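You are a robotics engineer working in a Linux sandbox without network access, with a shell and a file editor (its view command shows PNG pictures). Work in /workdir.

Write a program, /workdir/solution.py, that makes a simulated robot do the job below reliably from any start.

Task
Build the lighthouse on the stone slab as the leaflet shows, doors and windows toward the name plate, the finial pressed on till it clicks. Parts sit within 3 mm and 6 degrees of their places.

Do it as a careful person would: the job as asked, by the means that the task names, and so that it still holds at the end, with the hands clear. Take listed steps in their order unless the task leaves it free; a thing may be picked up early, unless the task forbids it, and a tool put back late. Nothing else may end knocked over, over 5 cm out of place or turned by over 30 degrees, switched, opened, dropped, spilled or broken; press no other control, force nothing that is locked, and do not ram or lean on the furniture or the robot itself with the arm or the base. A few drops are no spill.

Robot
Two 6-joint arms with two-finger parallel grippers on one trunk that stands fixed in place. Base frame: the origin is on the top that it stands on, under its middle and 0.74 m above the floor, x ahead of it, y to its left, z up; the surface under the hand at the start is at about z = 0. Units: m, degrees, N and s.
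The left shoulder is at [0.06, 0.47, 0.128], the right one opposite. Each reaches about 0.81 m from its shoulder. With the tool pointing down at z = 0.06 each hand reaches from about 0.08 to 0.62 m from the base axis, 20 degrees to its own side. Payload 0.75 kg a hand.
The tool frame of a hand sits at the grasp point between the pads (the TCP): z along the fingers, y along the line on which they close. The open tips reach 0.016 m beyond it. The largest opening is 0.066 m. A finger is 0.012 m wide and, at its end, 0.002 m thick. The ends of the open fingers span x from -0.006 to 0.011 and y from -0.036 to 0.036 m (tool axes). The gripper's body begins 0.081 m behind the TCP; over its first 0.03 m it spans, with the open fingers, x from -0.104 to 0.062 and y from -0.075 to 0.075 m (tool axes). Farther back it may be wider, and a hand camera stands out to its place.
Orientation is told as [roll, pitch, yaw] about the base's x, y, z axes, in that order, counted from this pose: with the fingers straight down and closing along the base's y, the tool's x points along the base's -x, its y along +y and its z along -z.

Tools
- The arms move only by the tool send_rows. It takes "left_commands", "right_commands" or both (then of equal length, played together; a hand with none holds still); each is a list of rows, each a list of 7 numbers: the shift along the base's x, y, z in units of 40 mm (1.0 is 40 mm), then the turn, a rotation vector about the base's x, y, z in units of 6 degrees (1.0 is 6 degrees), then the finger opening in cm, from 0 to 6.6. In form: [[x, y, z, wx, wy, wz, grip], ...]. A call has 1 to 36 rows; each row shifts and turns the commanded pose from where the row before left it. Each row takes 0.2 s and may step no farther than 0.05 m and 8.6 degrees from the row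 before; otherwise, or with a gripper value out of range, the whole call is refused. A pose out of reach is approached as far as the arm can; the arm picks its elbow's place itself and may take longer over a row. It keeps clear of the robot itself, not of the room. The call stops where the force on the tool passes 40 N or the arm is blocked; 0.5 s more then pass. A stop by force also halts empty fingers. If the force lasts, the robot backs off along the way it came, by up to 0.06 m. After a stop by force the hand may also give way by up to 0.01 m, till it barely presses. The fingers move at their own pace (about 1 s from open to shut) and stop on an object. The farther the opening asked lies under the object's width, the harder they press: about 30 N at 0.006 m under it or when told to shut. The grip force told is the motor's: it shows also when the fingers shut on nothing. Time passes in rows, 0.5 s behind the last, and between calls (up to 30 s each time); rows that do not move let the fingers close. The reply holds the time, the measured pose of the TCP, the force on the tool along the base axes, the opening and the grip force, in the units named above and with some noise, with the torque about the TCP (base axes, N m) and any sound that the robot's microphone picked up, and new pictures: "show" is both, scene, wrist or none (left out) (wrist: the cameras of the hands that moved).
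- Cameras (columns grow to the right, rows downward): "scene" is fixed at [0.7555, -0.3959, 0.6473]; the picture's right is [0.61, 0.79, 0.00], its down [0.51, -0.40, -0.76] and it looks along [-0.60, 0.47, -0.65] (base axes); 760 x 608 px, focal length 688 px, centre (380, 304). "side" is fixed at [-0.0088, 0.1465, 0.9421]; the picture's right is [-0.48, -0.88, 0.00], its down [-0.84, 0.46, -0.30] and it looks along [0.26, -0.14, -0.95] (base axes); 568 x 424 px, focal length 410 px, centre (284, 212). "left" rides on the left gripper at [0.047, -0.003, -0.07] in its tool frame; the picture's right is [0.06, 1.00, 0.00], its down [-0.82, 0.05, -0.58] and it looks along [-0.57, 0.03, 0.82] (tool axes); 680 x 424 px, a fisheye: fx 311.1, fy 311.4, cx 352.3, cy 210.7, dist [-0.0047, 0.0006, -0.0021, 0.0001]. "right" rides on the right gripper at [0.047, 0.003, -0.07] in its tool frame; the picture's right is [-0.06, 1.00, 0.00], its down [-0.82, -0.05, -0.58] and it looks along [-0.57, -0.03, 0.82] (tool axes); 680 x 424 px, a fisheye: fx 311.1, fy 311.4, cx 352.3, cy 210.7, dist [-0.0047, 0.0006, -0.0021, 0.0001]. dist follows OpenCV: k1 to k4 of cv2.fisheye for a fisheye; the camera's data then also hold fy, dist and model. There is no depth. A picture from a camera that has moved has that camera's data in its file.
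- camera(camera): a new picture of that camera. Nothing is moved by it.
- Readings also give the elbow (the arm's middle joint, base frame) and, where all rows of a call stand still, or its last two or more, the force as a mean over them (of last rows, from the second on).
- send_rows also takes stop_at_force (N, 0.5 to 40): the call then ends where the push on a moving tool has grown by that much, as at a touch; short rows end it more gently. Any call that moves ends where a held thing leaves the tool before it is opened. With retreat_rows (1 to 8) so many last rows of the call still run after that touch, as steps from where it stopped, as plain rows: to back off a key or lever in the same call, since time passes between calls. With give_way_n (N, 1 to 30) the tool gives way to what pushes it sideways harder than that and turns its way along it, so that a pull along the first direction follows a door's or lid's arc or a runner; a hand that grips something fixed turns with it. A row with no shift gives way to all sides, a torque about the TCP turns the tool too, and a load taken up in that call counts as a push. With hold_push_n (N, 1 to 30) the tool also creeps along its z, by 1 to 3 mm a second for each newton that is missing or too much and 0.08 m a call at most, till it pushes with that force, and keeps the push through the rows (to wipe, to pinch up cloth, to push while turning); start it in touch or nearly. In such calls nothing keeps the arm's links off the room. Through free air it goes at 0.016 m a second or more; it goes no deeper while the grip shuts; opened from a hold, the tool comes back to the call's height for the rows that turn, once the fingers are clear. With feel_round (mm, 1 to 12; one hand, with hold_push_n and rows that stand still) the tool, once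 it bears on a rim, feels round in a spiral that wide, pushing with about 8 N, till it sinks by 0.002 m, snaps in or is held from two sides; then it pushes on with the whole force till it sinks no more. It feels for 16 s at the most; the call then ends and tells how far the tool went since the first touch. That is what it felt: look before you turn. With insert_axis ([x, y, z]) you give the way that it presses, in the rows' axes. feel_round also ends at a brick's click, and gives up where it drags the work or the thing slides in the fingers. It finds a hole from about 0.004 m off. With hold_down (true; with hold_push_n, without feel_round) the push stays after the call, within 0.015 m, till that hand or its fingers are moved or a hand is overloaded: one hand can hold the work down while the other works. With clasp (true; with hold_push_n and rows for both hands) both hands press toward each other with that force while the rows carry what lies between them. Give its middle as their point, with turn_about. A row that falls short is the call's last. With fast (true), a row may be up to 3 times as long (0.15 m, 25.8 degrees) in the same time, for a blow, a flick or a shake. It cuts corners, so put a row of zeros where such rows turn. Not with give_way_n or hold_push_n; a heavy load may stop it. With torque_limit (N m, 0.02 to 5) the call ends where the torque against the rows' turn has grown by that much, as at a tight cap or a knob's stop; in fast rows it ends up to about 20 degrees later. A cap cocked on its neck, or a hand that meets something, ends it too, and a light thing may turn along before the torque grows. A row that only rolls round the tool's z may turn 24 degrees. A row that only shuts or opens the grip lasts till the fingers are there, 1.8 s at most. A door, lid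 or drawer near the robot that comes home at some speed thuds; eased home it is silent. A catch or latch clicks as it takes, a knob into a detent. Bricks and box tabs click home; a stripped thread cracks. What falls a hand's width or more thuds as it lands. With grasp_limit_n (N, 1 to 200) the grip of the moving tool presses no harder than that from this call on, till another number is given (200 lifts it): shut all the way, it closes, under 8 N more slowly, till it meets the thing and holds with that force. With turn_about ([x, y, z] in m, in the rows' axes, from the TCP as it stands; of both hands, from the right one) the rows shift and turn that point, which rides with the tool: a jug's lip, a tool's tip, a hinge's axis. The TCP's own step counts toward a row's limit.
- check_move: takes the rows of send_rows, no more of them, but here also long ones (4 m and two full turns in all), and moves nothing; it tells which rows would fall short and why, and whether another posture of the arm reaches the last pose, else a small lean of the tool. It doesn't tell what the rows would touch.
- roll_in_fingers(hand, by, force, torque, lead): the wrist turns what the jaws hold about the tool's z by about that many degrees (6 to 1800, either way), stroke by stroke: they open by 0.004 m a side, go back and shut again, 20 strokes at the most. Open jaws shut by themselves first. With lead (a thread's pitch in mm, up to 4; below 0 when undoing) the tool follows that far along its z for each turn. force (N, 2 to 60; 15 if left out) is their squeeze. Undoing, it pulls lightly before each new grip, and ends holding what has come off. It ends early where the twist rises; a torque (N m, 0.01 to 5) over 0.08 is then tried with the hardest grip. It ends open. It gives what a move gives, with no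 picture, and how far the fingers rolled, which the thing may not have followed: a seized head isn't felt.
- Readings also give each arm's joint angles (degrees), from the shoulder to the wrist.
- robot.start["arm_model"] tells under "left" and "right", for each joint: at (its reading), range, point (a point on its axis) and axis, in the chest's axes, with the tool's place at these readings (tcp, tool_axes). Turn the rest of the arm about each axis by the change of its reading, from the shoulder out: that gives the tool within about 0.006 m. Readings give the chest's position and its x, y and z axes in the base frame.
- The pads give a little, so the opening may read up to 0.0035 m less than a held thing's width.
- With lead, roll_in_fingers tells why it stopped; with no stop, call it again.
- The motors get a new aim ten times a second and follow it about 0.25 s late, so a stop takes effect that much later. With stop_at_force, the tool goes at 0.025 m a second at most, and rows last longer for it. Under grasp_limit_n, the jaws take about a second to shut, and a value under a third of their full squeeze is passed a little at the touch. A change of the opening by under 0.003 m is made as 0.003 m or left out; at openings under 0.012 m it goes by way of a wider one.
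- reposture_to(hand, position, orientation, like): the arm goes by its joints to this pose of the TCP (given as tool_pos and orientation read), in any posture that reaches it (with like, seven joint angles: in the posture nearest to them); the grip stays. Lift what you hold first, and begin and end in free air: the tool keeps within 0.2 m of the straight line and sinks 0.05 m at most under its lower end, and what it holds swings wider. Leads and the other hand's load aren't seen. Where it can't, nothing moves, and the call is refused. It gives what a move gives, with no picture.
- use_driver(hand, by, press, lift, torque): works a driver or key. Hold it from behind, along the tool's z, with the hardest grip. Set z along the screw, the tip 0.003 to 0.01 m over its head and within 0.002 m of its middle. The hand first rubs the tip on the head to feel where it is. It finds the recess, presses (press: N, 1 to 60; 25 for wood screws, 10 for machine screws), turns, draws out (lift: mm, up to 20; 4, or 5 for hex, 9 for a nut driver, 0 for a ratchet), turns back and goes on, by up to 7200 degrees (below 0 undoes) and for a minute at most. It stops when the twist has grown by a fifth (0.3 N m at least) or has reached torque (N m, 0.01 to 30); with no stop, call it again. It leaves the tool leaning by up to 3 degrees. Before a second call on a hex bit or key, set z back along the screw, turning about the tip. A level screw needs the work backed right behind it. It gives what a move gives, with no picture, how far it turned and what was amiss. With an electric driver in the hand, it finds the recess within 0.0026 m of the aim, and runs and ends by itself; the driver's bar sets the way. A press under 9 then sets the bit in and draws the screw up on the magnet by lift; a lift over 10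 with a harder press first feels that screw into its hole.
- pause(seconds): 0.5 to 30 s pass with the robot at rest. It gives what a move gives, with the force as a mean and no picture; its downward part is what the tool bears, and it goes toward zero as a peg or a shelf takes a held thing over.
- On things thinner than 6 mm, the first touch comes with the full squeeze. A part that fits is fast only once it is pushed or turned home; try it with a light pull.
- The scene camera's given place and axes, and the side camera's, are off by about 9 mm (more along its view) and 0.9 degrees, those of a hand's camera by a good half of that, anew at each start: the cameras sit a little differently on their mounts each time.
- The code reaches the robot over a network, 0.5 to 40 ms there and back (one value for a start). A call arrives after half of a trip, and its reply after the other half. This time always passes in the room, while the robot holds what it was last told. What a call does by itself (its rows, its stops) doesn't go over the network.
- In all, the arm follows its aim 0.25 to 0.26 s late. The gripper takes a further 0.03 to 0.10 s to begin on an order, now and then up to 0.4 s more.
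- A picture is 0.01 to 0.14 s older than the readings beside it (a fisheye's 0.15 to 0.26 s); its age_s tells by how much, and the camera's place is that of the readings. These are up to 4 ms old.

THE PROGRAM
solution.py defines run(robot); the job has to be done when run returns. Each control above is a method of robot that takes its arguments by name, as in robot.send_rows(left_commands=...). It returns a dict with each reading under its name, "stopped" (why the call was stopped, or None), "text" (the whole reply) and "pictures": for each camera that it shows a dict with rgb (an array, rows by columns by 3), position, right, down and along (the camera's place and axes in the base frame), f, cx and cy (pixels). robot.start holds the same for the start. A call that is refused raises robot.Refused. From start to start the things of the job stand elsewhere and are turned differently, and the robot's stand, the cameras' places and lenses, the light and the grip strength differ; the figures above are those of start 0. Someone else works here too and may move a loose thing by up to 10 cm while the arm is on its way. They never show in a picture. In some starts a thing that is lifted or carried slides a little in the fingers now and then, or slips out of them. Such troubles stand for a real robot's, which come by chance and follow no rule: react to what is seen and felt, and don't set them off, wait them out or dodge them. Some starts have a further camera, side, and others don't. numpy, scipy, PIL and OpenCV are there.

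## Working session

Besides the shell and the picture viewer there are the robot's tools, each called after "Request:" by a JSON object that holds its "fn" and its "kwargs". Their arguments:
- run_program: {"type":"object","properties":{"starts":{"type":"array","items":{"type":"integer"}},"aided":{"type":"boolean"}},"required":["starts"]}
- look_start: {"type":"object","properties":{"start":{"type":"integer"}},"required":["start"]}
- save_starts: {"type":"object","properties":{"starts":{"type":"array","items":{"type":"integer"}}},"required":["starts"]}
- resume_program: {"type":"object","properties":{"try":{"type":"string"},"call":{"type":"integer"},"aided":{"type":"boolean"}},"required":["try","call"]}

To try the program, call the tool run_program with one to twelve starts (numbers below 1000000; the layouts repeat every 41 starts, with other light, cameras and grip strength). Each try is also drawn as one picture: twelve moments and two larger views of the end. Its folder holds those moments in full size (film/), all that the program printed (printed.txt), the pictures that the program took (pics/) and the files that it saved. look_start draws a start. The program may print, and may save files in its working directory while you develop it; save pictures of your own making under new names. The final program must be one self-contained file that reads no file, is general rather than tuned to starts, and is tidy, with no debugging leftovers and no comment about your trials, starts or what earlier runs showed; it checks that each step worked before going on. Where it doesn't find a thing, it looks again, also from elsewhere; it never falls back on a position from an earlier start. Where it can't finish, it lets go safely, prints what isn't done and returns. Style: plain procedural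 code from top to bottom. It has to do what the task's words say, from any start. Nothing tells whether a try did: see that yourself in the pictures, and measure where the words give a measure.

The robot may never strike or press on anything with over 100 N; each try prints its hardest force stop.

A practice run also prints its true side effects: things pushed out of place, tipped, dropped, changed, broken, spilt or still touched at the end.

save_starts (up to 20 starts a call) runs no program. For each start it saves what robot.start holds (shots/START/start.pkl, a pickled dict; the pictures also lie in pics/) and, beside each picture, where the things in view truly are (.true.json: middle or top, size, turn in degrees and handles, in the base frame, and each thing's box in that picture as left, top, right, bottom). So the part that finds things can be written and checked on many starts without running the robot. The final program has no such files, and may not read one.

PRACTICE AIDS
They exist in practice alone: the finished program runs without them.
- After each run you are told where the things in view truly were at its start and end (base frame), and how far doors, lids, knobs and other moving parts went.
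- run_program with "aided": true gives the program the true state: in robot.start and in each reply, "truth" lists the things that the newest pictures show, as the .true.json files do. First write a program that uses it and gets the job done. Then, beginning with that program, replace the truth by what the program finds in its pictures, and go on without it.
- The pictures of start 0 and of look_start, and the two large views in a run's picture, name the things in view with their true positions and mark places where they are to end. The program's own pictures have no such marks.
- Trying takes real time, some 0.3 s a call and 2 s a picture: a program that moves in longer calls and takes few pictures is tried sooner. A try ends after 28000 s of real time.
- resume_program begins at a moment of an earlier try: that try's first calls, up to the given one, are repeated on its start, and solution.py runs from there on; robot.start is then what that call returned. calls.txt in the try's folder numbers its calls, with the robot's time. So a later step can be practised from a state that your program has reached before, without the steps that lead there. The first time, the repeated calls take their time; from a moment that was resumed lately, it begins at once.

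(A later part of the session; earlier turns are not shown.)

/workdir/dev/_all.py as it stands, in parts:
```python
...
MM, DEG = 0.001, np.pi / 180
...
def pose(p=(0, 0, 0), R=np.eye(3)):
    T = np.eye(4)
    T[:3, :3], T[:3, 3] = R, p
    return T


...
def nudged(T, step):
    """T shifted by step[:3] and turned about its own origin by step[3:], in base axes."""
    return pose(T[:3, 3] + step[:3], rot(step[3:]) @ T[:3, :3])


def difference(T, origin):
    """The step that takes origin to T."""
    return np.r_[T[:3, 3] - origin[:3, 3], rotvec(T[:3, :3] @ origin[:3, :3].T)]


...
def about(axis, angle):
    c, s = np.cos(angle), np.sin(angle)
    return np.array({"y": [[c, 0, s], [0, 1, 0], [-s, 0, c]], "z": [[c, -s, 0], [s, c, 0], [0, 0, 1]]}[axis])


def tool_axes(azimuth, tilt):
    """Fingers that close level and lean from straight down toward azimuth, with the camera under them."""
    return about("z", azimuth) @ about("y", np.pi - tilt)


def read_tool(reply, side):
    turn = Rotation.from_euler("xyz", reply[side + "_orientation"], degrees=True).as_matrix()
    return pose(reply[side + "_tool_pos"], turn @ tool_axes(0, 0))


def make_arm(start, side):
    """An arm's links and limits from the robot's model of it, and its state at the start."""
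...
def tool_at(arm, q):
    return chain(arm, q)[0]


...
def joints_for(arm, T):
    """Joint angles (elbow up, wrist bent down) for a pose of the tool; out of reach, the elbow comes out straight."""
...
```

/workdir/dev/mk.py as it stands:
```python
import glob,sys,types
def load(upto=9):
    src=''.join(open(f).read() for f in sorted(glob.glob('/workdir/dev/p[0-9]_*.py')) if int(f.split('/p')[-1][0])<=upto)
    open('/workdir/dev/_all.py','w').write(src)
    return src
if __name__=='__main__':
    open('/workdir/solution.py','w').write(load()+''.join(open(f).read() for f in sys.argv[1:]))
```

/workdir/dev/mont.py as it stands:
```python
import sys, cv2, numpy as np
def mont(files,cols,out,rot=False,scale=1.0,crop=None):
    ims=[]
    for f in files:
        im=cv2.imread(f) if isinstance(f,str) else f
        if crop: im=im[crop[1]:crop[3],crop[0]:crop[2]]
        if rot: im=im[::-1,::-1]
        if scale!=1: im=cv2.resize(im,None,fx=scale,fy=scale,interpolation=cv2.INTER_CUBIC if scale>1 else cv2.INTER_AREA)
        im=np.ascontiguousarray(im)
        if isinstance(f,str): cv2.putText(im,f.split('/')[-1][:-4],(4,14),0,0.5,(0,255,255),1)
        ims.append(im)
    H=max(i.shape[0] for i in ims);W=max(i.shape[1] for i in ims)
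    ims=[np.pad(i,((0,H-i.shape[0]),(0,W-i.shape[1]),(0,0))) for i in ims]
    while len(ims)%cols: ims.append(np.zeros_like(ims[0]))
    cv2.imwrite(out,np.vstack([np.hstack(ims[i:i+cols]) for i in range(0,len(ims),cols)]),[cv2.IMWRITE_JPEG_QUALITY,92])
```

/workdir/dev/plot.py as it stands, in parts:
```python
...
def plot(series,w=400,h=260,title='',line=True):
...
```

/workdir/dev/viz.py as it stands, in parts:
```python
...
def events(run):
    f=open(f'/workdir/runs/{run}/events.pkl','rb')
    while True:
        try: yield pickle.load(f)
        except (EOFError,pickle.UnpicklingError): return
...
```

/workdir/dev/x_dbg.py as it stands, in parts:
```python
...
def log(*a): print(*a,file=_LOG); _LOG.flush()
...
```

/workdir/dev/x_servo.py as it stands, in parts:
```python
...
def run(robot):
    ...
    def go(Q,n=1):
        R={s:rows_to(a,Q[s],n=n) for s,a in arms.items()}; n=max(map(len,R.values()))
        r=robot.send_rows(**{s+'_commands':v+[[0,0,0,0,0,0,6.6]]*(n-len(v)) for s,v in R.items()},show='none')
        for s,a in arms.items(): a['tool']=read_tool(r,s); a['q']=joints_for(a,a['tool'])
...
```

```bash
cd /workdir; cut -c1-230 runs/014_start1/log.txt; cat > dev/mv.py <<'E'
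import sys,glob; sys.path.insert(0,'/workdir/dev')
from mont import mont
run=sys.argv[1]; idx=[]
for a in sys.argv[2:]:
    if '-' in a: idx+=range(int(a.split('-')[0]),int(a.split('-')[1])+1)
    else: idx.append(int(a))
f=[x for i in idx for x in glob.glob(f'/workdir/runs/{run}/v{i:03d}.jpg')]
mont(f,3 if len(f)>4 else 2,'/workdir/v/a.jpg',crop=(80,0,600,424))
E
python3 dev/mv.py 014_start1 2-10
```

```text
  travel None => True w66.0 q[ -33.   12.   67.  -28.   82. -125.] 0.0s
  travel None => True w66.0 q[ 33.  11.  68.  27.  82. 124.] 0.0s
  V0 t18 c8 hand[ 0.2 -2.   2.7  0.5 -0.1 -0.3]  0.4s
  V1 t18 c8 hand[ 0.2  1.   2.  -0.3 -0.   0. ] [('lantern', 0.03)] 0.6s
  travel None => True w66.0 q[ -9.   1.  72.  -0. 108. -11.] 0.0s
  travel None => True w66.0 q[  9.   1.  71.   2. 108.  10.] 0.0s
  plan_for cottage => dict  0.4s
PLAN cottage right 4.9079893121956655 29.999999999999993
  travel cottage => True w66.0 q[ 78.  19. 102. -35.  58. 100.] 0.1s
  V2 t53 c14 hand[ 2.8 -3.3 -1.9 -0.5  0.7 -0.5] part[-0.1  0.1 -0.   0.   0.  -0. ] 0.55/386 base 0.49/369 err[-0.4  0.6 -0.1] tilt0  0.6s
      s [-3.1  4.3 -7.7  0.2 -0.3  0.6] -> [-2.8  2.5 -8.6 -0.3  0.1  0. ] F [ 0.1 -2.3  2.5]  
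  V3 t55 c17 hand[-0.1 -0.1  0.2  0.   0.   0. ] part[-0.1 -0.   0.   0.   0.1 -0. ] 0.59/366 base 0.48/321 err[-0.5  0.6 -0. ] tilt0  0.4s
      s [ 14.9   0.8 -39.1   0.4  -0.2   0.6] -> [ 12.    3.3 -37.6   0.8  -0.2   1.1] F [-0.3  1.7  1.7]  
      s [ 2.9 -2.5 -0.  -0.3 -0.  -0.5] -> [ 3.1 -2.  -1.3 -0.  -0.1 -0.1] F [0.5 1.9 2.4]  
      s [-0.2 -0.5 -6.2 -0.3  0.1 -0.4] -> [ 1.  -0.4 -4.8 -0.1  0.   0.2] F [0.6 1.1 2.9]  
      s [-1.2 -0.1 -1.4 -0.2  0.1 -0.5] -> [-0.3 -1.2 -1.8  0.  -0.  -0.3] F [0.5 1.7 2.2]  
      s [-0.9  1.   0.  -0.2  0.1 -0.2] -> [-0.2  0.1 -0.4  0.  -0.   0. ] F [0.  0.  1.9]  
      s [-0.7  0.9  0.8 -0.2  0.1 -0.2] -> [-0.9  0.8 -0.2 -0.   0.   0.2] F [-0.1 -1.6  1.8]  
  set_fingers cottage => dict w55.3 q[ 76.  26. 105. -40.  49. 106.] 0.0s
  V4 t63 c27 hand[ 0.1 -0.1  0.1  0.   0.   0. ] part[ 0.2 -0.3  0.1  0.3  0.   0.7] 0.53/391 base 0.43/224 err[ 0.5 -0.3  0.2] tilt1  0.4s
  grasp cottage => None w55.3 q[ 76.  22. 103. -36.  55. 101.] 1.6s
  travel cottage => True w55.3 q[ 70.  46.  61. -30.  62.  76.] 0.1s
  V5 t71 c30 hand[-0.4  1.2 -0.2  0.   0.  -0. ] part[-0.1  1.2 -0.2 -0.1 -0.2 -0.1] 0.53/392 base 0.52/212 REL[-1.1  1.2 32.   0.2 -0.5  0.3] err[ 1.  -0.3 -0.1] tilt0  0.5s
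      s [  1.1  -1.2 -16.6  -0.2   0.5  -0.3] -> [  0.1   0.1 -16.6  -0.    0.1   0. ] F [0.2 1.3 2.6]  
      s [ 1.  -1.3  0.  -0.2  0.4 -0.3] -> [ 0.9 -2.  -2.8 -0.3  0.1 -0.1] F [1.1 2.2 2.1]  
      s [ 0.2  0.7  2.8  0.1  0.3 -0.3] -> [ 0.1 -0.5  0.  -0.1 -0.  -0.1] F [-2.4 -5.   0.3]  
      s [ 0.   1.2  2.8  0.2  0.3 -0.2] -> [ 0.1 -0.9  0.8 -0.3 -0.   0. ] F [-2.7 -7.8 -0.8]  
      s [-0.1  2.2  2.   0.5  0.3 -0.3] -> [ 0.6  1.8  3.6  0.2 -0.1 -0.1] F [-2.8 -7.1 -0.1]  
  V6 t76 c37 hand[ 0.  -0.2  0.  -0.  -0.  -0. ] part[-0.  -0.2  0.   0.   0.  -0. ] 0.48/391 base 0.44/197 REL[ 1.  -0.2 18.3 -0.2 -0.4  0.1] err[0.1 0.4 0.2] tilt1  0.4s
      s [-1.   0.2 -6.9  0.2  0.4 -0.1] -> [ 0.3  1.3 -3.3  0.2  0.  -0.1] F [-1.1 -0.9  2.3]  
      s [-1.3 -1.1 -3.6  0.   0.4 -0. ] -> [-0.4 -0.1 -2.5  0.2  0.  -0.1] F [0.8 1.5 2.3]  
      s [-0.9 -1.  -1.1 -0.2  0.4  0.1] -> [-1.1 -2.  -4.1 -0.3  0.1  0. ] F [0.2 2.1 1.1]  
      s [0.2 1.  3.  0.1 0.3 0. ] -> [-0.4 -0.2 -0.1 -0.1 -0.  -0.1] F [ 0.  -2.   0.4]  
      s [0.6 1.3 3.1 0.2 0.3 0.1] -> [ 0.3 -0.2  2.  -0.3 -0.   0. ] F [-2.4 -5.9 -1. ]  
      s [0.3 1.5 1.1 0.4 0.3 0. ] -> [ 0.8  2.5  4.4  0.3 -0.1  0.1] F [-3.3 -7.7 -0.2]  
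      s [-0.5 -1.  -3.3  0.2  0.4 -0. ] -> [ 0.4  1.1 -0.   0.4 -0.1  0. ] F [0.  0.2 2. ]  
      s [-0.9 -2.1 -3.3 -0.2  0.5 -0. ] -> [-1.7 -2.9 -5.9 -0.3  0.2 -0. ] F [1.  2.5 1.2]  
      s [0.7 0.8 2.6 0.1 0.3 0. ] -> [ 0.  -0.4 -0.1 -0.1 -0.  -0.1] F [-2.5 -5.8 -1.5]  
      s [0.7 1.3 2.7 0.2 0.3 0.1] -> [ 0.6  1.1  2.7 -0.1 -0.1  0.1] F [-2.9 -6.6 -0.8]  
  V7 t84 c49 hand[0.1 0.1 0.1 0.  0.  0. ] part[0.1 0.1 0.1 0.  0.  0. ] 0.50/391 base 0.46/159 REL[-0.  -0.1 11.7 -0.2 -0.4  0.1] err[ 0.1  0.5 -0.4] tilt1  0.3s
      s [ 0.   0.1 -1.8  0.2  0.4 -0.1] -> [ 0.1  0.2 -0.   0.   0.  -0. ] F [-2.  -8.1  0.3]  
      s [-0.1 -0.1 -1.8  0.2  0.4 -0.1] -> [ 0.1 -0.2 -1.5 -0.2  0.1 -0. ] F [-3.1 -6.3 -0.2]  
      s [-0.1  0.1 -2.   0.   0.   0. ] -> [ 0.2  0.6 -0.6  0.2  0.   0. ] F [-1.8 -3.9  1.4]  
      s [-0.2 -0.3 -2.   0.   0.   0. ] -> [-0.2  0.8 -1.5  0.2  0.  -0.1] F [-0.5 -1.5  1.3]  
      s [-0.1 -0.9 -2.   0.   0.   0. ] -> [ 0.2  0.6 -0.2  0.1 -0.2  0.1] F [0.3 1.4 3.8]  
      s [-0.2 -1.3 -2.   0.   0.   0. ] -> [ 0.3  0.4 -1.8 -0.  -0.5  0.7] F [1.6 7.1 6.3]  
      s [-0.4 -1.6 -2.   0.   0.   0. ] -> [ 0.   0.1 -0.2  0.3 -0.2  0.2] F [3.5 9.5 7.1]  
      s [-0.4 -1.6 -2.   0.   0.   0. ] -> [ 0.  -0.   0.   0.3 -0.2  0.2] F [ 4.3 10.1  7.6]  
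      s [-0.4 -1.6 -2.   0.   0.   0. ] -> [ 0.   0.  -0.2  0.4 -0.2 -0. ] F [ 5.5 11.4  8.5]  
  lower cottage => 0.009578700714680548 w55.4 q[ 70.  47.  64. -33.  57.  79.] 0.0s
  V8 t92 c60 hand[-0.2 -0.   0.1 -0.   0.  -0. ] part[-0.4 -0.5  1.1 -2.6  1.2 -0. ] 0.46/391 base 0.44/153 REL[ 0.2  1.8  6.9 -1.5 -0.2  1. ] err[ 0.4  0.7 -0.2] tilt2  0.3s
  fit_in cottage => None w55.4 q[ 70.  47.  65. -32.  57.  79.] 1.8s
  set_fingers cottage => dict w66.0 q[ 70.  47.  65. -32.  58.  79.] 0.0s
  set_fingers cottage => dict w66.0 q[ 71.  43.  64. -30.  63.  77.] 0.0s
  V9 t97 c66 hand[ 0.   0.2  0.3 -0.  -0.  -0.1] part[-0.6  0.1 -3.6  1.7 -0.1 -0. ] 0.36/384 base 0.50/178 REL[-1.7 -1.4  1.5 -0.4  0.3  0.6] err[-1.4  0.2  1.4] tilt0  0.4s
  let_go cottage => None w66.0 q[ 71.  43.  64. -30.  63.  77.] 0.5s
  plan_for roof => dict  0.4s
PLAN roof right 4.485394893319991 29.999999999999993
  travel roof => True w66.0 q[ 75.   4. 122. -38.  53. 102.] 0.0s
  V10 t106 c69 hand[ 0.1 -1.5 -0.7  0.  -0.   0.1] part[-0.1 -0.   0.   0.  -0.  -0. ] 0.53/153 base 0.43/108 err[-0.6 -0.8 -0.6] tilt0  0.4s
  V11 t107 c71 hand[ 0. -0. -0.  0. -0.  0.] part[ 0. -0.  0.  0. -0. -0.] 0.54/153 base 0.45/108 err[-0.6 -0.8 -0.6] tilt0  0.3s
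      s [ 14.7   0.6 -44.9   0.3   0.2  -0.4] -> [ 12.8   1.5 -39.7   0.7  -0.3   0.2] F [-1.   1.1  3.2]  
      s [ 1.9 -0.9 -5.2 -0.4  0.5 -0.7] -> [ 1.9 -2.  -6.5 -0.4  0.3 -0.9] F [ 0.1 -0.3  1.9]  
      s [-0.   1.1  0.   0.   0.2  0.3] -> [-0.1 -0.1 -0.8 -0.2  0.   0. ] F [-0.8 -1.4  0.6]  
      s [0.1 1.2 2.1 0.2 0.2 0.3] -> [-0.3 -0.6 -0.4 -0.2  0.2  0.1] F [-1.2 -1.8 -0.8]  
      s [ 0.4  1.8  2.5  0.5 -0.   0.2] -> [-0.   2.3  2.1  0.   0.1  0.1] F [-1.7 -2.2 -2.1]  
      s [ 0.4 -0.5 -5.6  0.5 -0.1  0.1] -> [ 0.7  1.6 -1.9  0.4 -0.1 -0.1] F [-1.   0.7  2.6]  
      s [-0.3 -2.1 -3.6  0.   0.   0.3] -> [ 1.  -0.7 -3.1  0.2 -0.   0.1] F [-0.4  0.4  2.9]  
      s [-1.3 -1.4 -0.  -0.1  0.   0.2] -> [-0.6 -2.3 -1.6 -0.3  0.  -0.1] F [0.8 1.3 0.8]  
      s [-0.7  0.9  1.   0.1  0.   0.3] -> [-0.1 -0.1 -0.   0.   0.1 -0. ] F [ 1.1  2.1 -2. ]  
      s [-0.6  1.   1.   0.1 -0.1  0.3] -> [-1.1 -0.9 -0.2 -0.3  0.  -0.1] F [ 0.4 -2.5 -1.6]  
      s [ 0.5  1.9  1.2  0.4 -0.1  0.5] -> [-0.1  0.3  0.4 -0.1  0.1  0.1] F [-1.  -2.  -2.1]  
      s [ 0.6  1.6  0.8  0.5 -0.2  0.3] -> [ 0.6  1.8  1.6  0.2 -0.1 -0.2] F [-1.7 -3.7  0. ]  
  set_fingers roof => dict w59.3 q[ 72.  13. 125. -44.  43. 109.] 0.0s
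  V12 t120 c87 hand[ 0.1  0.   0.2 -0.1 -0.   0.1] part[ 0.5  0.1  0.6  0.2 -0.7 -0.2] 0.48/188 base 0.46/56 err[-0.5 -0.2 -0. ] tilt1  0.3s
  grasp roof => None w59.3 q[ 72.   7. 122. -38.  50. 101.] 1.2s
  travel roof => True w59.3 q[ 70.  44.  60. -29.  65.  72.] 0.1s
  V13 t128 c90 hand[-0.3  1.  -0.2  0.1  0.  -0.2] part[-0.1  1.  -0.3  0.1 -0.1 -0.1] 0.35/188 base 0.31/271 REL[-3.3 -0.6 26.8 -0.2 -0.4 -0.1] err[-0.2  0.6  0.4] tilt1  0.5s
      s [  3.3   0.6 -11.    0.2   0.4   0.1] -> [ 3.7  2.3 -6.5  0.4 -0.   0. ] F [-0.1  1.   1. ]  
      s [-0.4 -1.7 -4.5 -0.3  0.4  0. ] -> [-0.7 -1.5 -5.1 -0.1  0.2  0.2] F [-0.3  1.7  2.4]  
  V14 t131 c94 hand[-0.1  0.2 -0.1  0.   0.   0. ] part[ 0.   0.2 -0.1  0.  -0.1 -0. ] 0.26/188 base 0.28/278 REL[-0.3  0.3 15.1  0.2 -0.3  0.1] err[-0.1  0.5 -0.3] tilt1  0.4s
      s [ 0.3 -0.3 -3.3 -0.2  0.3 -0.1] -> [ 0.3 -0.4 -3.4  0.1  0.   0.1] F [ 0.  -0.7  1.7]  
  V15 t133 c97 hand[-0.  -0.   0.1 -0.   0.  -0. ] part[-0.  -0.   0.1 -0.1  0.1 -0.1] 0.27/187 base 0.28/273 REL[-0.  -0.1 11.7  0.2 -0.2 -0. ] err[0.3 1.1 0.3] tilt1  0.4s
      s [ 0.   0.1 -2.   0.   0.   0. ] -> [ 0.1  0.5 -1.5  0.  -0.  -0.1] F [-0.4 -0.5  1.4]  
      s [-0.1 -0.3 -2.   0.   0.   0. ] -> [-0.2 -0.5 -2.5 -0.  -0.   0.1] F [0.6 0.9 2.4]  
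      s [ 0.1  0.1 -2.   0.   0.   0. ] -> [ 0.4  0.  -1.   0.1 -0.1 -0.2] F [-0.1  2.9  2.9]  
      s [-0.2  0.1 -2.   0.   0.   0. ] -> [ 0.1  0.1 -1.3  0.1  0.  -0.1] F [0.2 1.7 3.1]  
      s [-0.2 -0.  -2.   0.   0.   0. ] -> [-0.1  0.2 -2.5 -0.  -0.   0. ] F [0.6 1.5 2.5]  
      s [-0.2 -0.2 -2.   0.   0.   0. ] -> [ 0.2 -0.1 -1.6 -0.  -0.   0. ] F [0.5 2.2 2. ]  
      s [-0.3 -0.1 -2.   0.   0.   0. ] -> [ 0.2  0.3 -0.5 -0.  -0.4  0.2] F [-0.5  3.1  8.9]  
      s [-0.5 -0.3 -2.   0.   0.   0. ] -> [ 0.3  0.2 -0.2  0.1 -0.3  0.2] F [-0.5  4.4 11.3]  
      s [-0.7 -0.4 -2.   0.   0.   0. ] -> [ 0.   0.1 -0.2  0.2 -0.1  0. ] F [ 0.6  4.3 10.3]  
      s [-0.7 -0.5 -2.   0.   0.   0. ] -> [ 0.3 -0.1 -0.6  0.2 -0.2  0. ] F [ 0.4  4.2 11.1]  
  lower roof => 0.00818882779544058 w59.3 q[ 69.  45.  63. -31.  59.  75.] 0.0s
  V16 t141 c109 hand[-0.1 -0.  -0.1  0.   0.  -0. ] part[-0.5 -0.1  0.7 -0.3  1.2  0. ] 0.45/151 base 0.25/200 REL[ 0.8  0.5  0.4  0.5 -0.   0.1] err[0.2 0.6 0.1] tilt0  0.4s
  fit_in roof => None w59.3 q[ 69.  45.  63. -31.  59.  75.] 2.0s
  set_fingers roof => dict w66.0 q[ 69.  45.  63. -31.  59.  76.] 0.0s
  set_fingers roof => dict w66.0 q[ 71.  43.  61. -28.  66.  73.] 0.0s
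  V17 t147 c115 hand[-0.1 -0.2  0.2 -0.  -0.   0. ] part[-0.2  0.9  0.4  0.8 -0.2 -0.1] 0.51/161 base 0.36/149 REL[ 0.2  0.9  0.9  1.3 -0.1 -0. ] err[ 0.6  0.9 -0.5] tilt0  0.4s
  let_go roof => None w66.0 q[ 71.  43.  61. -28.  66.  73.] 0.5s
  plan_for life ring => dict  2.6s
PLAN life ring right 3.2465054732018186 29.999999999999993
  travel life ring => True w66.0 q[ 63.  16. 109. -35.  62. 115.] 0.1s
  V18 t157 c118 hand[ 0.4  0.1  0.2 -0.1 -0.1  0. ] part[-0.3  0.   0.  -0.  -0.  -0. ] 0.56/180 base 0.00/0 err[-0.5 -0.8 -0.2] tilt0  0.4s
      s [ 0.6 -0.7 -9.2  0.1  0.7 -0.5] -> [ 1.  -1.5 -9.2  0.1  0.6 -0.6] F [0.7 0.8 2.7]  
  V19 t160 c121 hand[ 0.1  0.2 -0.   0.   0.   0. ] part[-0.  -0.   0.  -0.1 -0.  -0. ] 0.54/185 base 0.00/0 err[-0.5 -0.8 -0.2] tilt0  0.2s
      s [ 12.2  -7.5 -39.7  -0.1   0.    0.3] -> [ 11.4  -6.7 -38.2   0.1  -0.1   0.2] F [0.  1.9 2.4]  
      s [ 0.7 -0.8 -0.  -0.2  0.1  0.1] -> [ 0.4 -0.4 -0.4  0.1 -0.   0. ] F [-0.3  1.   2.3]  
      s [ 0.3 -0.4 -7.1 -0.2  0.2  0. ] -> [ 0.3 -0.2 -6.2  0.  -0.  -0.1] F [0.2 1.2 2.9]  
  set_fingers life ring => dict w28.2 q[ 60.  23. 113. -39.  52. 120.] 0.0s
  V20 t166 c128 hand[-1.1 -2.1 -0.5 -0.1  0.1 -0.2] part[-0.5 -2.6 -0.   0.2  0.3 -0.2] 0.42/180 base 0.00/0 err[-1.5 -2.6  0.4] tilt1  0.2s
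  grasp life ring => None w28.1 q[ 60.  19. 111. -35.  58. 114.] 1.0s
  travel life ring => True w28.1 q[ 73.  33.  81. -28.  45.  59.] 0.1s
  V21 t175 c131 hand[-2.4  0.3  1.   0.   0.2 -0.2] part[-3.  -0.   1.6  0.5 -0.1 -0.2] 0.29/183 base 0.26/321 REL[-2.4 -1.  48.3  0.8 -0.   0. ] err[-2.4 -0.4  1.2] tilt0  0.5s
      s [  2.4   1.  -18.3  -0.8   0.   -0. ] -> [  0.3   1.5 -19.5  -0.7   0.    0.4] F [-0.1 -1.4  1.4]  
      s [ 2.1 -0.5  1.1 -0.1 -0.  -0.4] -> [ 0.3 -0.2  0.2  0.  -0.1  0. ] F [-0.9 -0.2  1.2]  
      s [ 1.8 -0.3  0.  -0.1  0.1 -0.4] -> [ 2.6 -0.9 -0.1 -0.2 -0.1 -0. ] F [-0.2 -1.9  0.8]  
      s [-0.8  0.6  1.   0.   0.2 -0.4] -> [-0.1 -0.  -0.  -0.1  0.1  0. ] F [-1.1 -3.9  0.7]  
  V22 t179 c137 hand[-0.1 -0.5 -0.3  0.   0.1 -0. ] part[-0.2 -0.6 -0.3 -0.5  0.1 -0. ] 0.38/184 base 0.21/272 REL[ 0.6 -1.3 28.7 -0.5  0.1 -0. ] err[-2.4 -0.6  1.5] tilt0 [('cottage', 0.04)] 0.6s
      s [-0.6  1.3 -2.7  0.5 -0.1  0. ] -> [-0.2 -0.5 -1.5 -0.1  0.  -0.1] F [-1.3 -3.9  1.3]  
      s [-0.3  1.8 -1.2  0.7 -0.1  0.1] -> [ 0.2  0.6 -3.6 -0.2  0.1 -0. ] F [-2.  -7.6  0.2]  
      s [-0.5  1.2  2.4  0.9 -0.2  0.1] -> [ 0.3  1.3  0.3  0.3  0.1 -0.2] F [ 0.  -1.9  0. ]  
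      s [-0.8 -0.1  2.1  0.6 -0.3  0.2] -> [-0.3  1.   0.4  0.3 -0.   0.1] F [ 1.4  1.  -0.8]  
      s [-0.5 -1.1  1.7  0.2 -0.2  0.2] -> [-0.4 -0.6 -0.3 -0.2  0.1  0.2] F [ 0.3  1.  -1.3]  
      s [-0.2 -0.6  2.   0.4 -0.4  0. ] -> [-0.3 -0.7 -0.3 -0.2 -0.  -0.1] F [ 1.5  2.6 -2.7]  
      s [ 0.1  0.1  2.3  0.6 -0.4  0.1] -> [-0.2 -0.2  0.6  0.3 -0.4  0.3] F [ 1.6  8.4 -2.3]  
  V23 t186 c146 hand[ 0.1 -0.  -0.1  0.   0.   0. ] part[ 0.1 -0.1 -0.1 -0.1  0.1  0. ] 0.40/182 base 0.19/248 REL[-0.2 -0.4 24.1 -0.4  0.   0. ] err[-2.2 -0.8  1. ] tilt0 [('cottage', 0.1)] 0.6s
      s [ 0.2  0.4  0.   0.4 -0.  -0. ] -> [ 0.   0.1 -0.   0.1 -0.   0.1] F [ 2.3  6.4 -1.3]  
      s [ 0.1  0.2 -2.   0.   0.   0. ] -> [ 0.2  0.5  0.2  0.1 -0.  -0. ] F [ 1.5  6.4 -0.5]  
      s [-0.  -0.2 -2.   0.   0.   0. ] -> [ 0.   0.1 -0.5  0.1 -0.   0.1] F [ 2.2  5.9 -1. ]  
      s [-0.1 -0.3 -2.   0.   0.   0. ] -> [ 0.2  0.2 -0.3  0.2 -0.1  0.1] F [1.6 5.5 0.2]  
      s [-0.2 -0.4 -2.   0.   0.   0. ] -> [ 0.3  0.3 -0.3  0.  -0.2  0.1] F [1.  4.9 2.5]  
      s [-0.4 -0.6 -2.   0.   0.   0. ] -> [ 0.5  0.1 -0.8  0.4 -0.1  0.1] F [2.2 6.9 3.9]  
  lower life ring => 0.008300169914772225 w28.2 q[ 72.  36.  83. -31.  40.  62.] 0.0s
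  V24 t191 c154 hand[-0. -0. -0. -0.  0.  0.] part[ 0.1  0.  -0.2 -3.5  4.2  0. ] 0.36/181 base 0.21/249 REL[ 1.   1.  22.3 -2.9  3.6  0. ] err[-1.6 -1.1  1.1] tilt7 [('cottage', 0.07)] 0.6s
  fit_in life ring => None w28.1 q[ 72.  36.  83. -30.  41.  61.] 2.6s
  set_fingers life ring => dict w40.1 q[ 72.  36.  83. -30.  42.  61.] 0.0s
  set_fingers life ring => dict w66.0 q[ 74.  30.  81. -27.  48.  58.] 0.0s
  V25 t197 c160 hand[ 0.1  0.4  0.6 -0.  -0.   0. ] part[-0.7 -0.3 -0.8  0.7  2.  -0. ] 0.20/175 base 0.34/349 REL[-1.6 -2.2 20.1 -3.1  6.1  0. ] err[-2.  -1.3  2.9] tilt23  0.4s
  let_go life ring => None w66.0 q[ 74.  30.  81. -27.  48.  58.] 0.5s
  travel life ring => True w66.0 q[  9.  -0.  74.   1. 106.  10.] 0.1s
```

View /workdir/v/a.jpg

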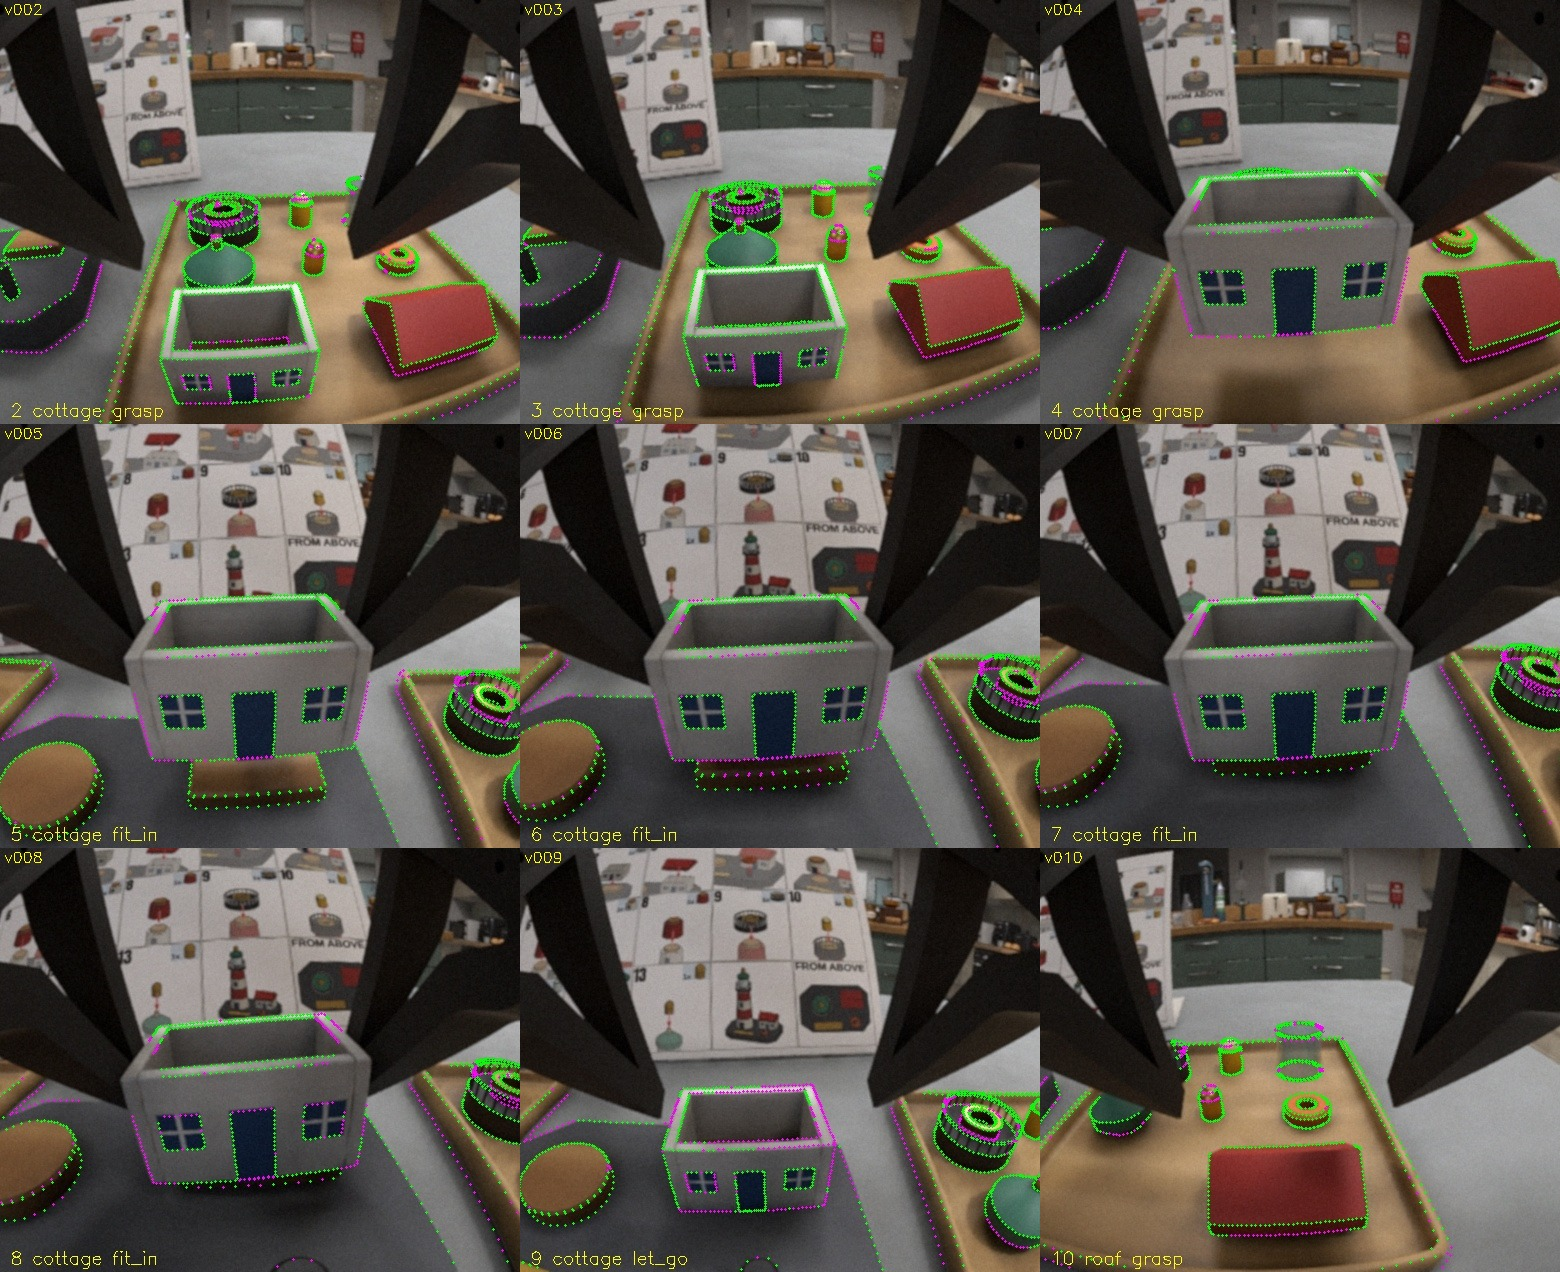

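```bash
cd /workdir; export OMP_NUM_THREADS=1; cat dev/x_servo.py | head -50; cat dev/plot.py; cat > /tmp/j.py <<'E'
import sys; sys.path.insert(0,'/workdir/dev')
from viz import *
np.set_printoptions(precision=2,suppress=True,linewidth=200)
E=list(events(sys.argv[1])); arm=make_arm(E[0][2],'right'); C=arm['command']; qp=arm['q']; cp=qp
for i,(k,kw,r) in enumerate(E[1:]):
    if k!='send_rows' or 'right_commands' not in kw: continue
    for row in kw['right_commands']: C=nudged(C,np.array(row[:6])*np.repeat([.04,6*DEG],3))
    q=joints_for(arm,read_tool(r,'right')); c=joints_for(arm,C)
    if 28<i<60: print(i,'dc',(c-cp)/DEG,'dq',(q-qp)/DEG,'gap',(c-q)/DEG)
    qp,cp=q,c
E
python3 /tmp/j.py 014_start1
```

```text
import pickle
def rows_to(arm, T, g=6.6, n=1):
    d=difference(T,arm['command']); n=int(max(n,np.ceil(np.linalg.norm(d[:3])/.03),np.ceil(np.linalg.norm(d[3:])/DEG/7)))
    arm['command']=T
    return [[*map(float,d[:3]/n/.04),*map(float,d[3:]/n/DEG/6),g]]*n
def run(robot):
    arms={s:make_arm(robot.start,s) for s in('left','right')}; LOG=[]
    def go(Q,n=1):
        R={s:rows_to(a,Q[s],n=n) for s,a in arms.items()}; n=max(map(len,R.values()))
        r=robot.send_rows(**{s+'_commands':v+[[0,0,0,0,0,0,6.6]]*(n-len(v)) for s,v in R.items()},show='none')
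        for s,a in arms.items(): a['tool']=read_tool(r,s); a['q']=joints_for(a,a['tool'])
    T0=dict(left=pose((.3,.08,.15),tool_axes(-60*DEG,25*DEG)),right=pose((.3,0.0,.25),tool_axes(60*DEG,45*DEG)))
    T0['left'][0,3]=.2; T0['left'][1,3]=.15
    go(T0); rng=np.random.default_rng(1); B=np.array([.12,.65,.3,.1,.1,.1])*DEG
    for rep in range(8):
      for mode in 'ABCD':
        G={s:pose(np.r_[rng.uniform(-.003,.003,2),0])@T for s,T in T0.items()}
        go({s:pose((0,0,.03))@T for s,T in T0.items()}); 
        q0={s:a['q'] for s,a in arms.items()}
        go({s:pose((0,0,0))@T for s,T in T0.items()},n=4)
        for s,a in arms.items(): a['s']=np.clip((a['q']-q0[s])/B,-1,1)
        for it in range(9):
            C={}
            for s,a in arms.items():
                d=difference(G[s],a['tool']); LOG.append((mode,rep,it,s,d))
                if mode=='A': C[s]=nudged(a['command'],d*[1,1,1,0,0,0])
                if mode=='B': C[s]=nudged(a['command'],d*[1,1,0,0,0,0]+[0,0,-.001,0,0,0])
                if mode in'CD':
                    if mode=='D': d[2]=-.001
                    d[3:]=0
                    J=jacobian(a,a['q']); e=np.linalg.solve(J,d); lever=np.linalg.norm(J[:2],axis=0)
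                    want=np.where(np.abs(e)*lever>.0003,np.sign(e),a['s']); step=e+B*(want-a['s'])*.8
                    a['step']=step; a['q0']=a['q']; C[s]=nudged(a['command'],J@step)
            go(C)
            if mode in'CD':
                for a in arms.values():
                    m=a['q']-a['q0']; a['s']=np.clip(a['s']+(a['step']-m)/B,-1,1)
    pickle.dump((LOG,arms),open('log.pkl','wb'))
    np.set_printoptions(precision=2,suppress=True,linewidth=200)
    for s in arms:
        for mode in 'ABCD':
            E=np.array([[np.hypot(*d[:2])*1e3 for m,r,i,h,d in LOG if m==mode and h==s and r==rep] for rep in range(8)])
            print(s,mode,np.sqrt((E**2).mean(0)),'first<.5',[int(np.argmax(np.r_[e,0]<.5)) for e in E])
import cv2, numpy as np
COL=[(255,0,0),(0,0,255),(0,150,0),(200,0,200),(0,150,200),(0,0,0)]
def plot(series,w=400,h=260,title='',line=True):
    im=np.full((h,w,3),255,np.uint8); A=np.vstack([np.c_[x,y] for x,y in series]); lo,hi=A.min(0),A.max(0)+1e-9
    for (x,y),c in zip(series,COL*3):
        P=((np.c_[x,y]-lo)/(hi-lo)*(w-20,-(h-30))+(10,h-10)).astype(np.int32)
        if line: cv2.polylines(im,[P],False,c,1)
        for p in P: cv2.circle(im,tuple(p.tolist()),1,c,-1)
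    cv2.putText(im,f'{title} x {lo[0]:.2f}..{hi[0]:.2f} y {lo[1]:.2f}..{hi[1]:.2f}',(3,13),0,.42,(0,0,0),1); cv2.rectangle(im,(0,0),(w-1,h-1),(150,150,150))
    return im
30 dc [-0.17  0.93  1.67 -0.7  -2.32  1.35] dq [-0.04  1.12  1.3  -0.58 -2.08  1.33] gap [-0.27  0.32 -0.29  0.12  0.27 -0.04]
31 dc [-0.16 -0.18  0.32 -0.02 -0.2  -0.07] dq [-0.16  0.07  0.4  -0.07 -0.22  0.03] gap [-0.27  0.07 -0.38  0.17  0.29 -0.13]
32 dc [ 0.01 -0.05 -0.48  0.15  0.46 -0.3 ] dq [-0.01 -0.02  0.04 -0.03  0.08  0.01] gap [-0.24  0.04 -0.9   0.35  0.68 -0.45]
33 dc [ 0.04  0.05 -0.66  0.17  0.54 -0.31] dq [-0.01 -0.07 -0.03 -0.02  0.28 -0.22] gap [-0.19  0.17 -1.52  0.54  0.94 -0.55]
34 dc [ 0.09  0.28 -0.9   0.16  0.58 -0.28] dq [ 0.02  0.03 -0.75  0.12  0.5  -0.2 ] gap [-0.12  0.41 -1.67  0.58  1.02 -0.63]
35 dc [0. 0. 0. 0. 0. 0.] dq [-0.02 -0.02 -0.21  0.08  0.14 -0.08] gap [-0.09  0.43 -1.46  0.5   0.88 -0.55]
37 dc [ 0.11  0.42  0.63 -0.31 -0.85  0.71] dq [-0.    0.41 -0.07 -0.08 -0.39  0.36] gap [ 0.02  0.44 -0.76  0.26  0.42 -0.2 ]
38 dc [ 0.09 -0.05  0.81 -0.24 -0.61  0.53] dq [ 0.02  0.05  0.43 -0.12 -0.49  0.46] gap [ 0.09  0.34 -0.38  0.15  0.31 -0.13]
39 dc [ 0.05 -0.17  0.52 -0.11 -0.28  0.26] dq [ 0.05 -0.    0.8  -0.18 -0.44  0.32] gap [ 0.1   0.17 -0.65  0.22  0.47 -0.18]
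40 dc [ 0.01 -0.   -0.61  0.18  0.53 -0.35] dq [ 0.05  0.    0.01 -0.04  0.11  0.07] gap [ 0.06  0.16 -1.26  0.43  0.89 -0.6 ]
41 dc [-0.02  0.07 -0.76  0.2   0.58 -0.42] dq [-0.   -0.02 -0.38  0.07  0.53 -0.39] gap [ 0.04  0.25 -1.65  0.56  0.94 -0.64]
42 dc [ 0.02  0.24 -0.65  0.11  0.36 -0.22] dq [-0.    0.03 -0.9   0.21  0.48 -0.42] gap [ 0.07  0.45 -1.39  0.47  0.83 -0.44]
43 dc [ 0.01 -0.01  0.68 -0.19 -0.57  0.4 ] dq [-0.03 -0.    0.05 -0.05 -0.36  0.19] gap [ 0.1   0.45 -0.76  0.32  0.62 -0.23]
44 dc [ 0.02 -0.23  1.08 -0.25 -0.72  0.51] dq [ 0.04 -0.04  1.19 -0.19 -0.68  0.56] gap [ 0.08  0.25 -0.86  0.26  0.58 -0.28]
45 dc [-0.05  0.02 -0.57  0.17  0.45 -0.37] dq [ 0.   -0.01  0.03 -0.03  0.08  0.03] gap [ 0.03  0.28 -1.47  0.46  0.95 -0.68]
46 dc [-0.03  0.11 -0.74  0.19  0.53 -0.4 ] dq [ 0.01  0.04 -0.58  0.05  0.45 -0.44] gap [-0.01  0.34 -1.62  0.59  1.03 -0.64]
47 dc [0. 0. 0. 0. 0. 0.] dq [ 0.   -0.01 -0.02  0.01  0.03 -0.02] gap [-0.01  0.36 -1.61  0.59  1.01 -0.62]
49 dc [ 0.    0.14  0.1  -0.07 -0.21  0.14] dq [-0.    0.04 -0.08  0.01  0.03 -0.02] gap [-0.01  0.45 -1.43  0.51  0.77 -0.46]
50 dc [ 0.    0.1   0.18 -0.08 -0.24  0.17] dq [-0.02  0.2  -0.09  0.05  0.07 -0.08] gap [ 0.02  0.35 -1.15  0.38  0.46 -0.21]
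51 dc [ 0.01  0.15  0.14 -0.09 -0.24  0.18] dq [-0.03  0.06  0.02  0.02 -0.23  0.09] gap [ 0.05  0.44 -1.03  0.27  0.45 -0.12]
52 dc [ 0.01  0.06  0.3  -0.11 -0.3   0.22] dq [ 0.03  0.16  0.01 -0.03 -0.23  0.3 ] gap [ 0.03  0.34 -0.75  0.2   0.38 -0.2 ]
53 dc [-0.03 -0.03  0.46 -0.13 -0.38  0.23] dq [ 0.05  0.03  0.07 -0.24 -0.19  0.21] gap [-0.05  0.28 -0.35  0.31  0.19 -0.17]
54 dc [-0.03 -0.11  0.6  -0.15 -0.44  0.27] dq [ 0.11 -0.05  0.63 -0.69 -0.84  0.02] gap [-0.18  0.22 -0.38  0.85  0.6   0.08]
55 dc [-0.02 -0.17  0.72 -0.17 -0.48  0.32] dq [ 0.01 -0.22  0.51 -0.26 -0.57  0.28] gap [-0.22  0.27 -0.17  0.94  0.7   0.12]
56 dc [-0.02 -0.18  0.73 -0.18 -0.48  0.32] dq [ 0.01 -0.25  0.53 -0.26 -0.56  0.27] gap [-0.24  0.34  0.03  1.02  0.78  0.18]
57 dc [-0.02 -0.16  0.71 -0.18 -0.47  0.32] dq [ 0.   -0.26  0.59 -0.28 -0.65  0.56] gap [-0.26  0.43  0.15  1.12  0.96 -0.06]
58 dc [0. 0. 0. 0. 0. 0.] dq [0. 0. 0. 0. 0. 0.] gap [-0.26  0.43  0.15  1.12  0.96 -0.06]
```

```bash
cd /workdir; export OMP_NUM_THREADS=1; cat > dev/x_play.py <<'E'

import pickle
def run(robot):
    arms={s:make_arm(robot.start,s) for s in('left','right')}; LOG=[]
    def go(Q):
        R={}
        for s,a in arms.items():
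            R[s]=[]
            for T in Q[s]:
                d=difference(T,a['command']); n=int(max(1,np.ceil(np.linalg.norm(d[:3])/.03),np.ceil(np.linalg.norm(d[3:])/DEG/7))); a['command']=T
                R[s]+=[[*map(float,d[:3]/n/.04),*map(float,d[3:]/n/DEG/6),6.6]]*n
        n=max(map(len,R.values()))
        r=robot.send_rows(**{s+'_commands':v+[[0,0,0,0,0,0,6.6]]*(n-len(v)) for s,v in R.items()},show='none')
        for s,a in arms.items(): a['tool']=read_tool(r,s); a['q']=joints_for(a,a['tool'])
    rng=np.random.default_rng(1)
    for k,T0 in enumerate((dict(left=pose((.22,.15,.15),tool_axes(-60*DEG,25*DEG)),right=pose((.32,0.0,.25),tool_axes(60*DEG,45*DEG))),
               dict(left=pose((.28,.3,.13),tool_axes(-10*DEG,30*DEG)),right=pose((.3,0.0,.13),tool_axes(40*DEG,30*DEG))))):
      go({s:[T] for s,T in T0.items()})
      for mode in 'ABC':
        for it in range(50):
            Q={}
            for s,a in arms.items():
                c=joints_for(a,T0[s])+np.array([.5,1.1,1.1,.8,.8,.8])*DEG*np.sin(it*np.array([.7,.45,.55,.62,.5,.8])+np.arange(6))+rng.normal(0,.03*DEG,6); T=tool_at(a,c); a['c']=c
                Q[s]={'A':[T],'B':[T@pose(R=about('z',2*DEG)),T],'C':[T,T]}[mode]
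            go(Q); LOG+=[(k,mode,s,a['c'],a['q']) for s,a in arms.items()]
    pickle.dump((LOG,arms),open('log.pkl','wb'))
E
python3 dev/mk.py dev/x_play.py
```

```text
(no output)
```

Request:
{"fn": "run_program", "kwargs": {"starts": [1], "aided": true}}

```text
start 1: the program ran to its end; ended at 266 s after 302 calls; force stops 0; side effects: none; picture: runs/015_start1/film.png
truly, at the start (base frame, m): stone slab middle [0.313, 0.057, 0.023], turned -83.0 degrees; door drum middle [0.372, 0.335, 0.027], turned -88.0 degrees; wide red drum middle [0.27, 0.237, 0.027], turned -88.0 degrees; window drum middle [0.267, 0.332, 0.027], turned -88.0 degrees; narrow red drum middle [0.375, 0.24, 0.027], turned -88.0 degrees; black gallery middle [0.38, -0.124, 0.017], turned -93.0 degrees; yellow lamp middle [0.385, -0.187, 0.019], turned -93.0 degrees; clear lantern middle [0.377, -0.242, 0.023], turned -93.0 degrees; green dome middle [0.313, -0.118, 0.022], turned -93.0 degrees; white cottage middle [0.25, -0.125, 0.021], turned -93.0 degrees; red roof middle [0.245, -0.219, 0.021], turned -93.0 degrees; orange life ring middle [0.312, -0.238, 0.01], turned -93.0 degrees; brass finial middle [0.32, -0.178, 0.016], turned -93.0 degrees; lantern tray middle [0.315, -0.178, 0.008], turned -93.0 degrees; tower tray middle [0.323, 0.284, 0.008], turned -88.0 degrees; lighthouse leaflet middle [0.588, 0.121, 0.133], turned -81.0 degrees
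truly, at the end (base frame, m): stone slab middle [0.313, 0.057, 0.023], turned -83.0 degrees; door drum middle [0.372, 0.335, 0.027], turned -88.0 degrees; wide red drum middle [0.27, 0.237, 0.027], turned -88.0 degrees; window drum middle [0.267, 0.332, 0.027], turned -88.0 degrees; narrow red drum middle [0.375, 0.24, 0.027], turned -88.0 degrees; black gallery middle [0.38, -0.124, 0.017], turned -93.0 degrees; yellow lamp middle [0.385, -0.187, 0.019], turned -93.0 degrees; clear lantern middle [0.377, -0.242, 0.023], turned -93.0 degrees; green dome middle [0.313, -0.118, 0.022], turned -93.0 degrees; white cottage middle [0.25, -0.125, 0.021], turned -93.0 degrees; red roof middle [0.245, -0.219, 0.021], turned -93.0 degrees; orange life ring middle [0.312, -0.238, 0.01], turned -93.0 degrees; brass finial middle [0.32, -0.178, 0.016], turned -93.0 degrees; tower tray middle [0.323, 0.284, 0.008], turned -88.0 degrees; lantern tray middle [0.315, -0.178, 0.008], turned -93.0 degrees; lighthouse leaflet middle [0.588, 0.121, 0.133], turned -81.0 degrees
```

```bash
cd /workdir; export OMP_NUM_THREADS=1; cat > /tmp/j.py <<'E'
import sys; sys.path.insert(0,'/workdir/dev')
from viz import *
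from plot import plot
np.set_printoptions(precision=2,suppress=True,linewidth=200)
LOG,arms=pickle.load(open('runs/015_start1/log.pkl','rb')); ims=[]
for k in (0,1):
  for s in arms:
    for mode in 'ABC':
        C=np.array([c for kk,m,ss,c,q in LOG if (kk,m,ss)==(k,mode,s)])/DEG; Q=np.array([q for kk,m,ss,c,q in LOG if (kk,m,ss)==(k,mode,s)])/DEG
        G=(C-Q)[1:]; dq=np.diff(Q,axis=0)
        up=[G[dq[:,j]>.13,j] for j in range(6)]; dn=[G[dq[:,j]<-.13,j] for j in range(6)]
        print(k,s,mode,'mid',np.array([(u.mean()+d.mean())/2 for u,d in zip(up,dn)]),'half',np.array([(u.mean()-d.mean())/2 for u,d in zip(up,dn)]),'sd',np.array([np.r_[u-u.mean(),d-d.mean()].std() for u,d in zip(up,dn)]))
        if (k,s)==(1,'right'): ims+=[plot([(C[:,j],Q[:,j])],w=260,h=220,title=f'{mode}{j+1}') for j in range(6)]
mont(ims,6,'v/a.jpg')
E
python3 /tmp/j.py 2>/dev/null
```

```text
0 left A mid [-0.59  0.47 -0.21  1.32 -0.51 -1.49] half [ 0.05  0.45  0.33  0.05  0.1  -0.17] sd [0.1  0.12 0.08 0.28 0.15 0.25]
0 left B mid [-0.55  0.44 -0.07  1.35 -0.64 -1.67] half [ 0.04  0.42  0.34  0.02  0.03 -0.07] sd [0.07 0.09 0.11 0.19 0.15 0.25]
0 left C mid [-0.52  0.42 -0.08  1.24 -0.67 -1.28] half [ 0.06  0.43  0.32 -0.03  0.08 -0.09] sd [0.12 0.1  0.17 0.2  0.19 0.23]
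0 right A mid [ 0.33 -0.56  0.12 -1.7  -0.49  1.49] half [0.17 0.69 0.34 0.07 0.06 0.1 ] sd [0.08 0.09 0.16 0.27 0.19 0.3 ]
0 right B mid [ 0.36 -0.58  0.13 -1.65 -0.49  1.27] half [ 0.13  0.68  0.31 -0.05 -0.01 -0.05] sd [0.08 0.08 0.16 0.17 0.14 0.23]
0 right C mid [ 0.31 -0.55  0.12 -1.62 -0.49  1.5 ] half [ 0.11  0.68  0.33 -0.11  0.05 -0.01] sd [0.09 0.09 0.15 0.22 0.18 0.25]
1 left A mid [-0.2   0.96 -0.09  0.58 -0.49 -1.01] half [ 0.06  0.32  0.34  0.08  0.17 -0.03] sd [0.12 0.12 0.12 0.21 0.19 0.26]
1 left B mid [-0.24  1.02 -0.13  0.54 -0.48 -1.11] half [-0.    0.28  0.33 -0.08  0.08 -0.22] sd [0.11 0.1  0.11 0.19 0.12 0.25]
1 left C mid [-0.29  1.   -0.14  0.61 -0.42 -1.1 ] half [ 0.03  0.29  0.3  -0.05  0.12 -0.07] sd [0.13 0.11 0.08 0.19 0.16 0.27]
1 right A mid [ 0.1  -0.11 -0.66 -0.71  0.3   0.66] half [0.12 0.7  0.31 0.11 0.11 0.07] sd [0.06 0.1  0.15 0.21 0.22 0.23]
1 right B mid [ 0.09 -0.06 -0.76 -0.72  0.3   0.38] half [ 0.14  0.73  0.22  0.02  0.02 -0.01] sd [0.06 0.09 0.14 0.14 0.14 0.21]
1 right C mid [ 0.1  -0.03 -0.79 -0.61  0.34  0.54] half [0.14 0.75 0.23 0.1  0.12 0.03] sd [0.07 0.1  0.27 0.19 0.22 0.22]
```

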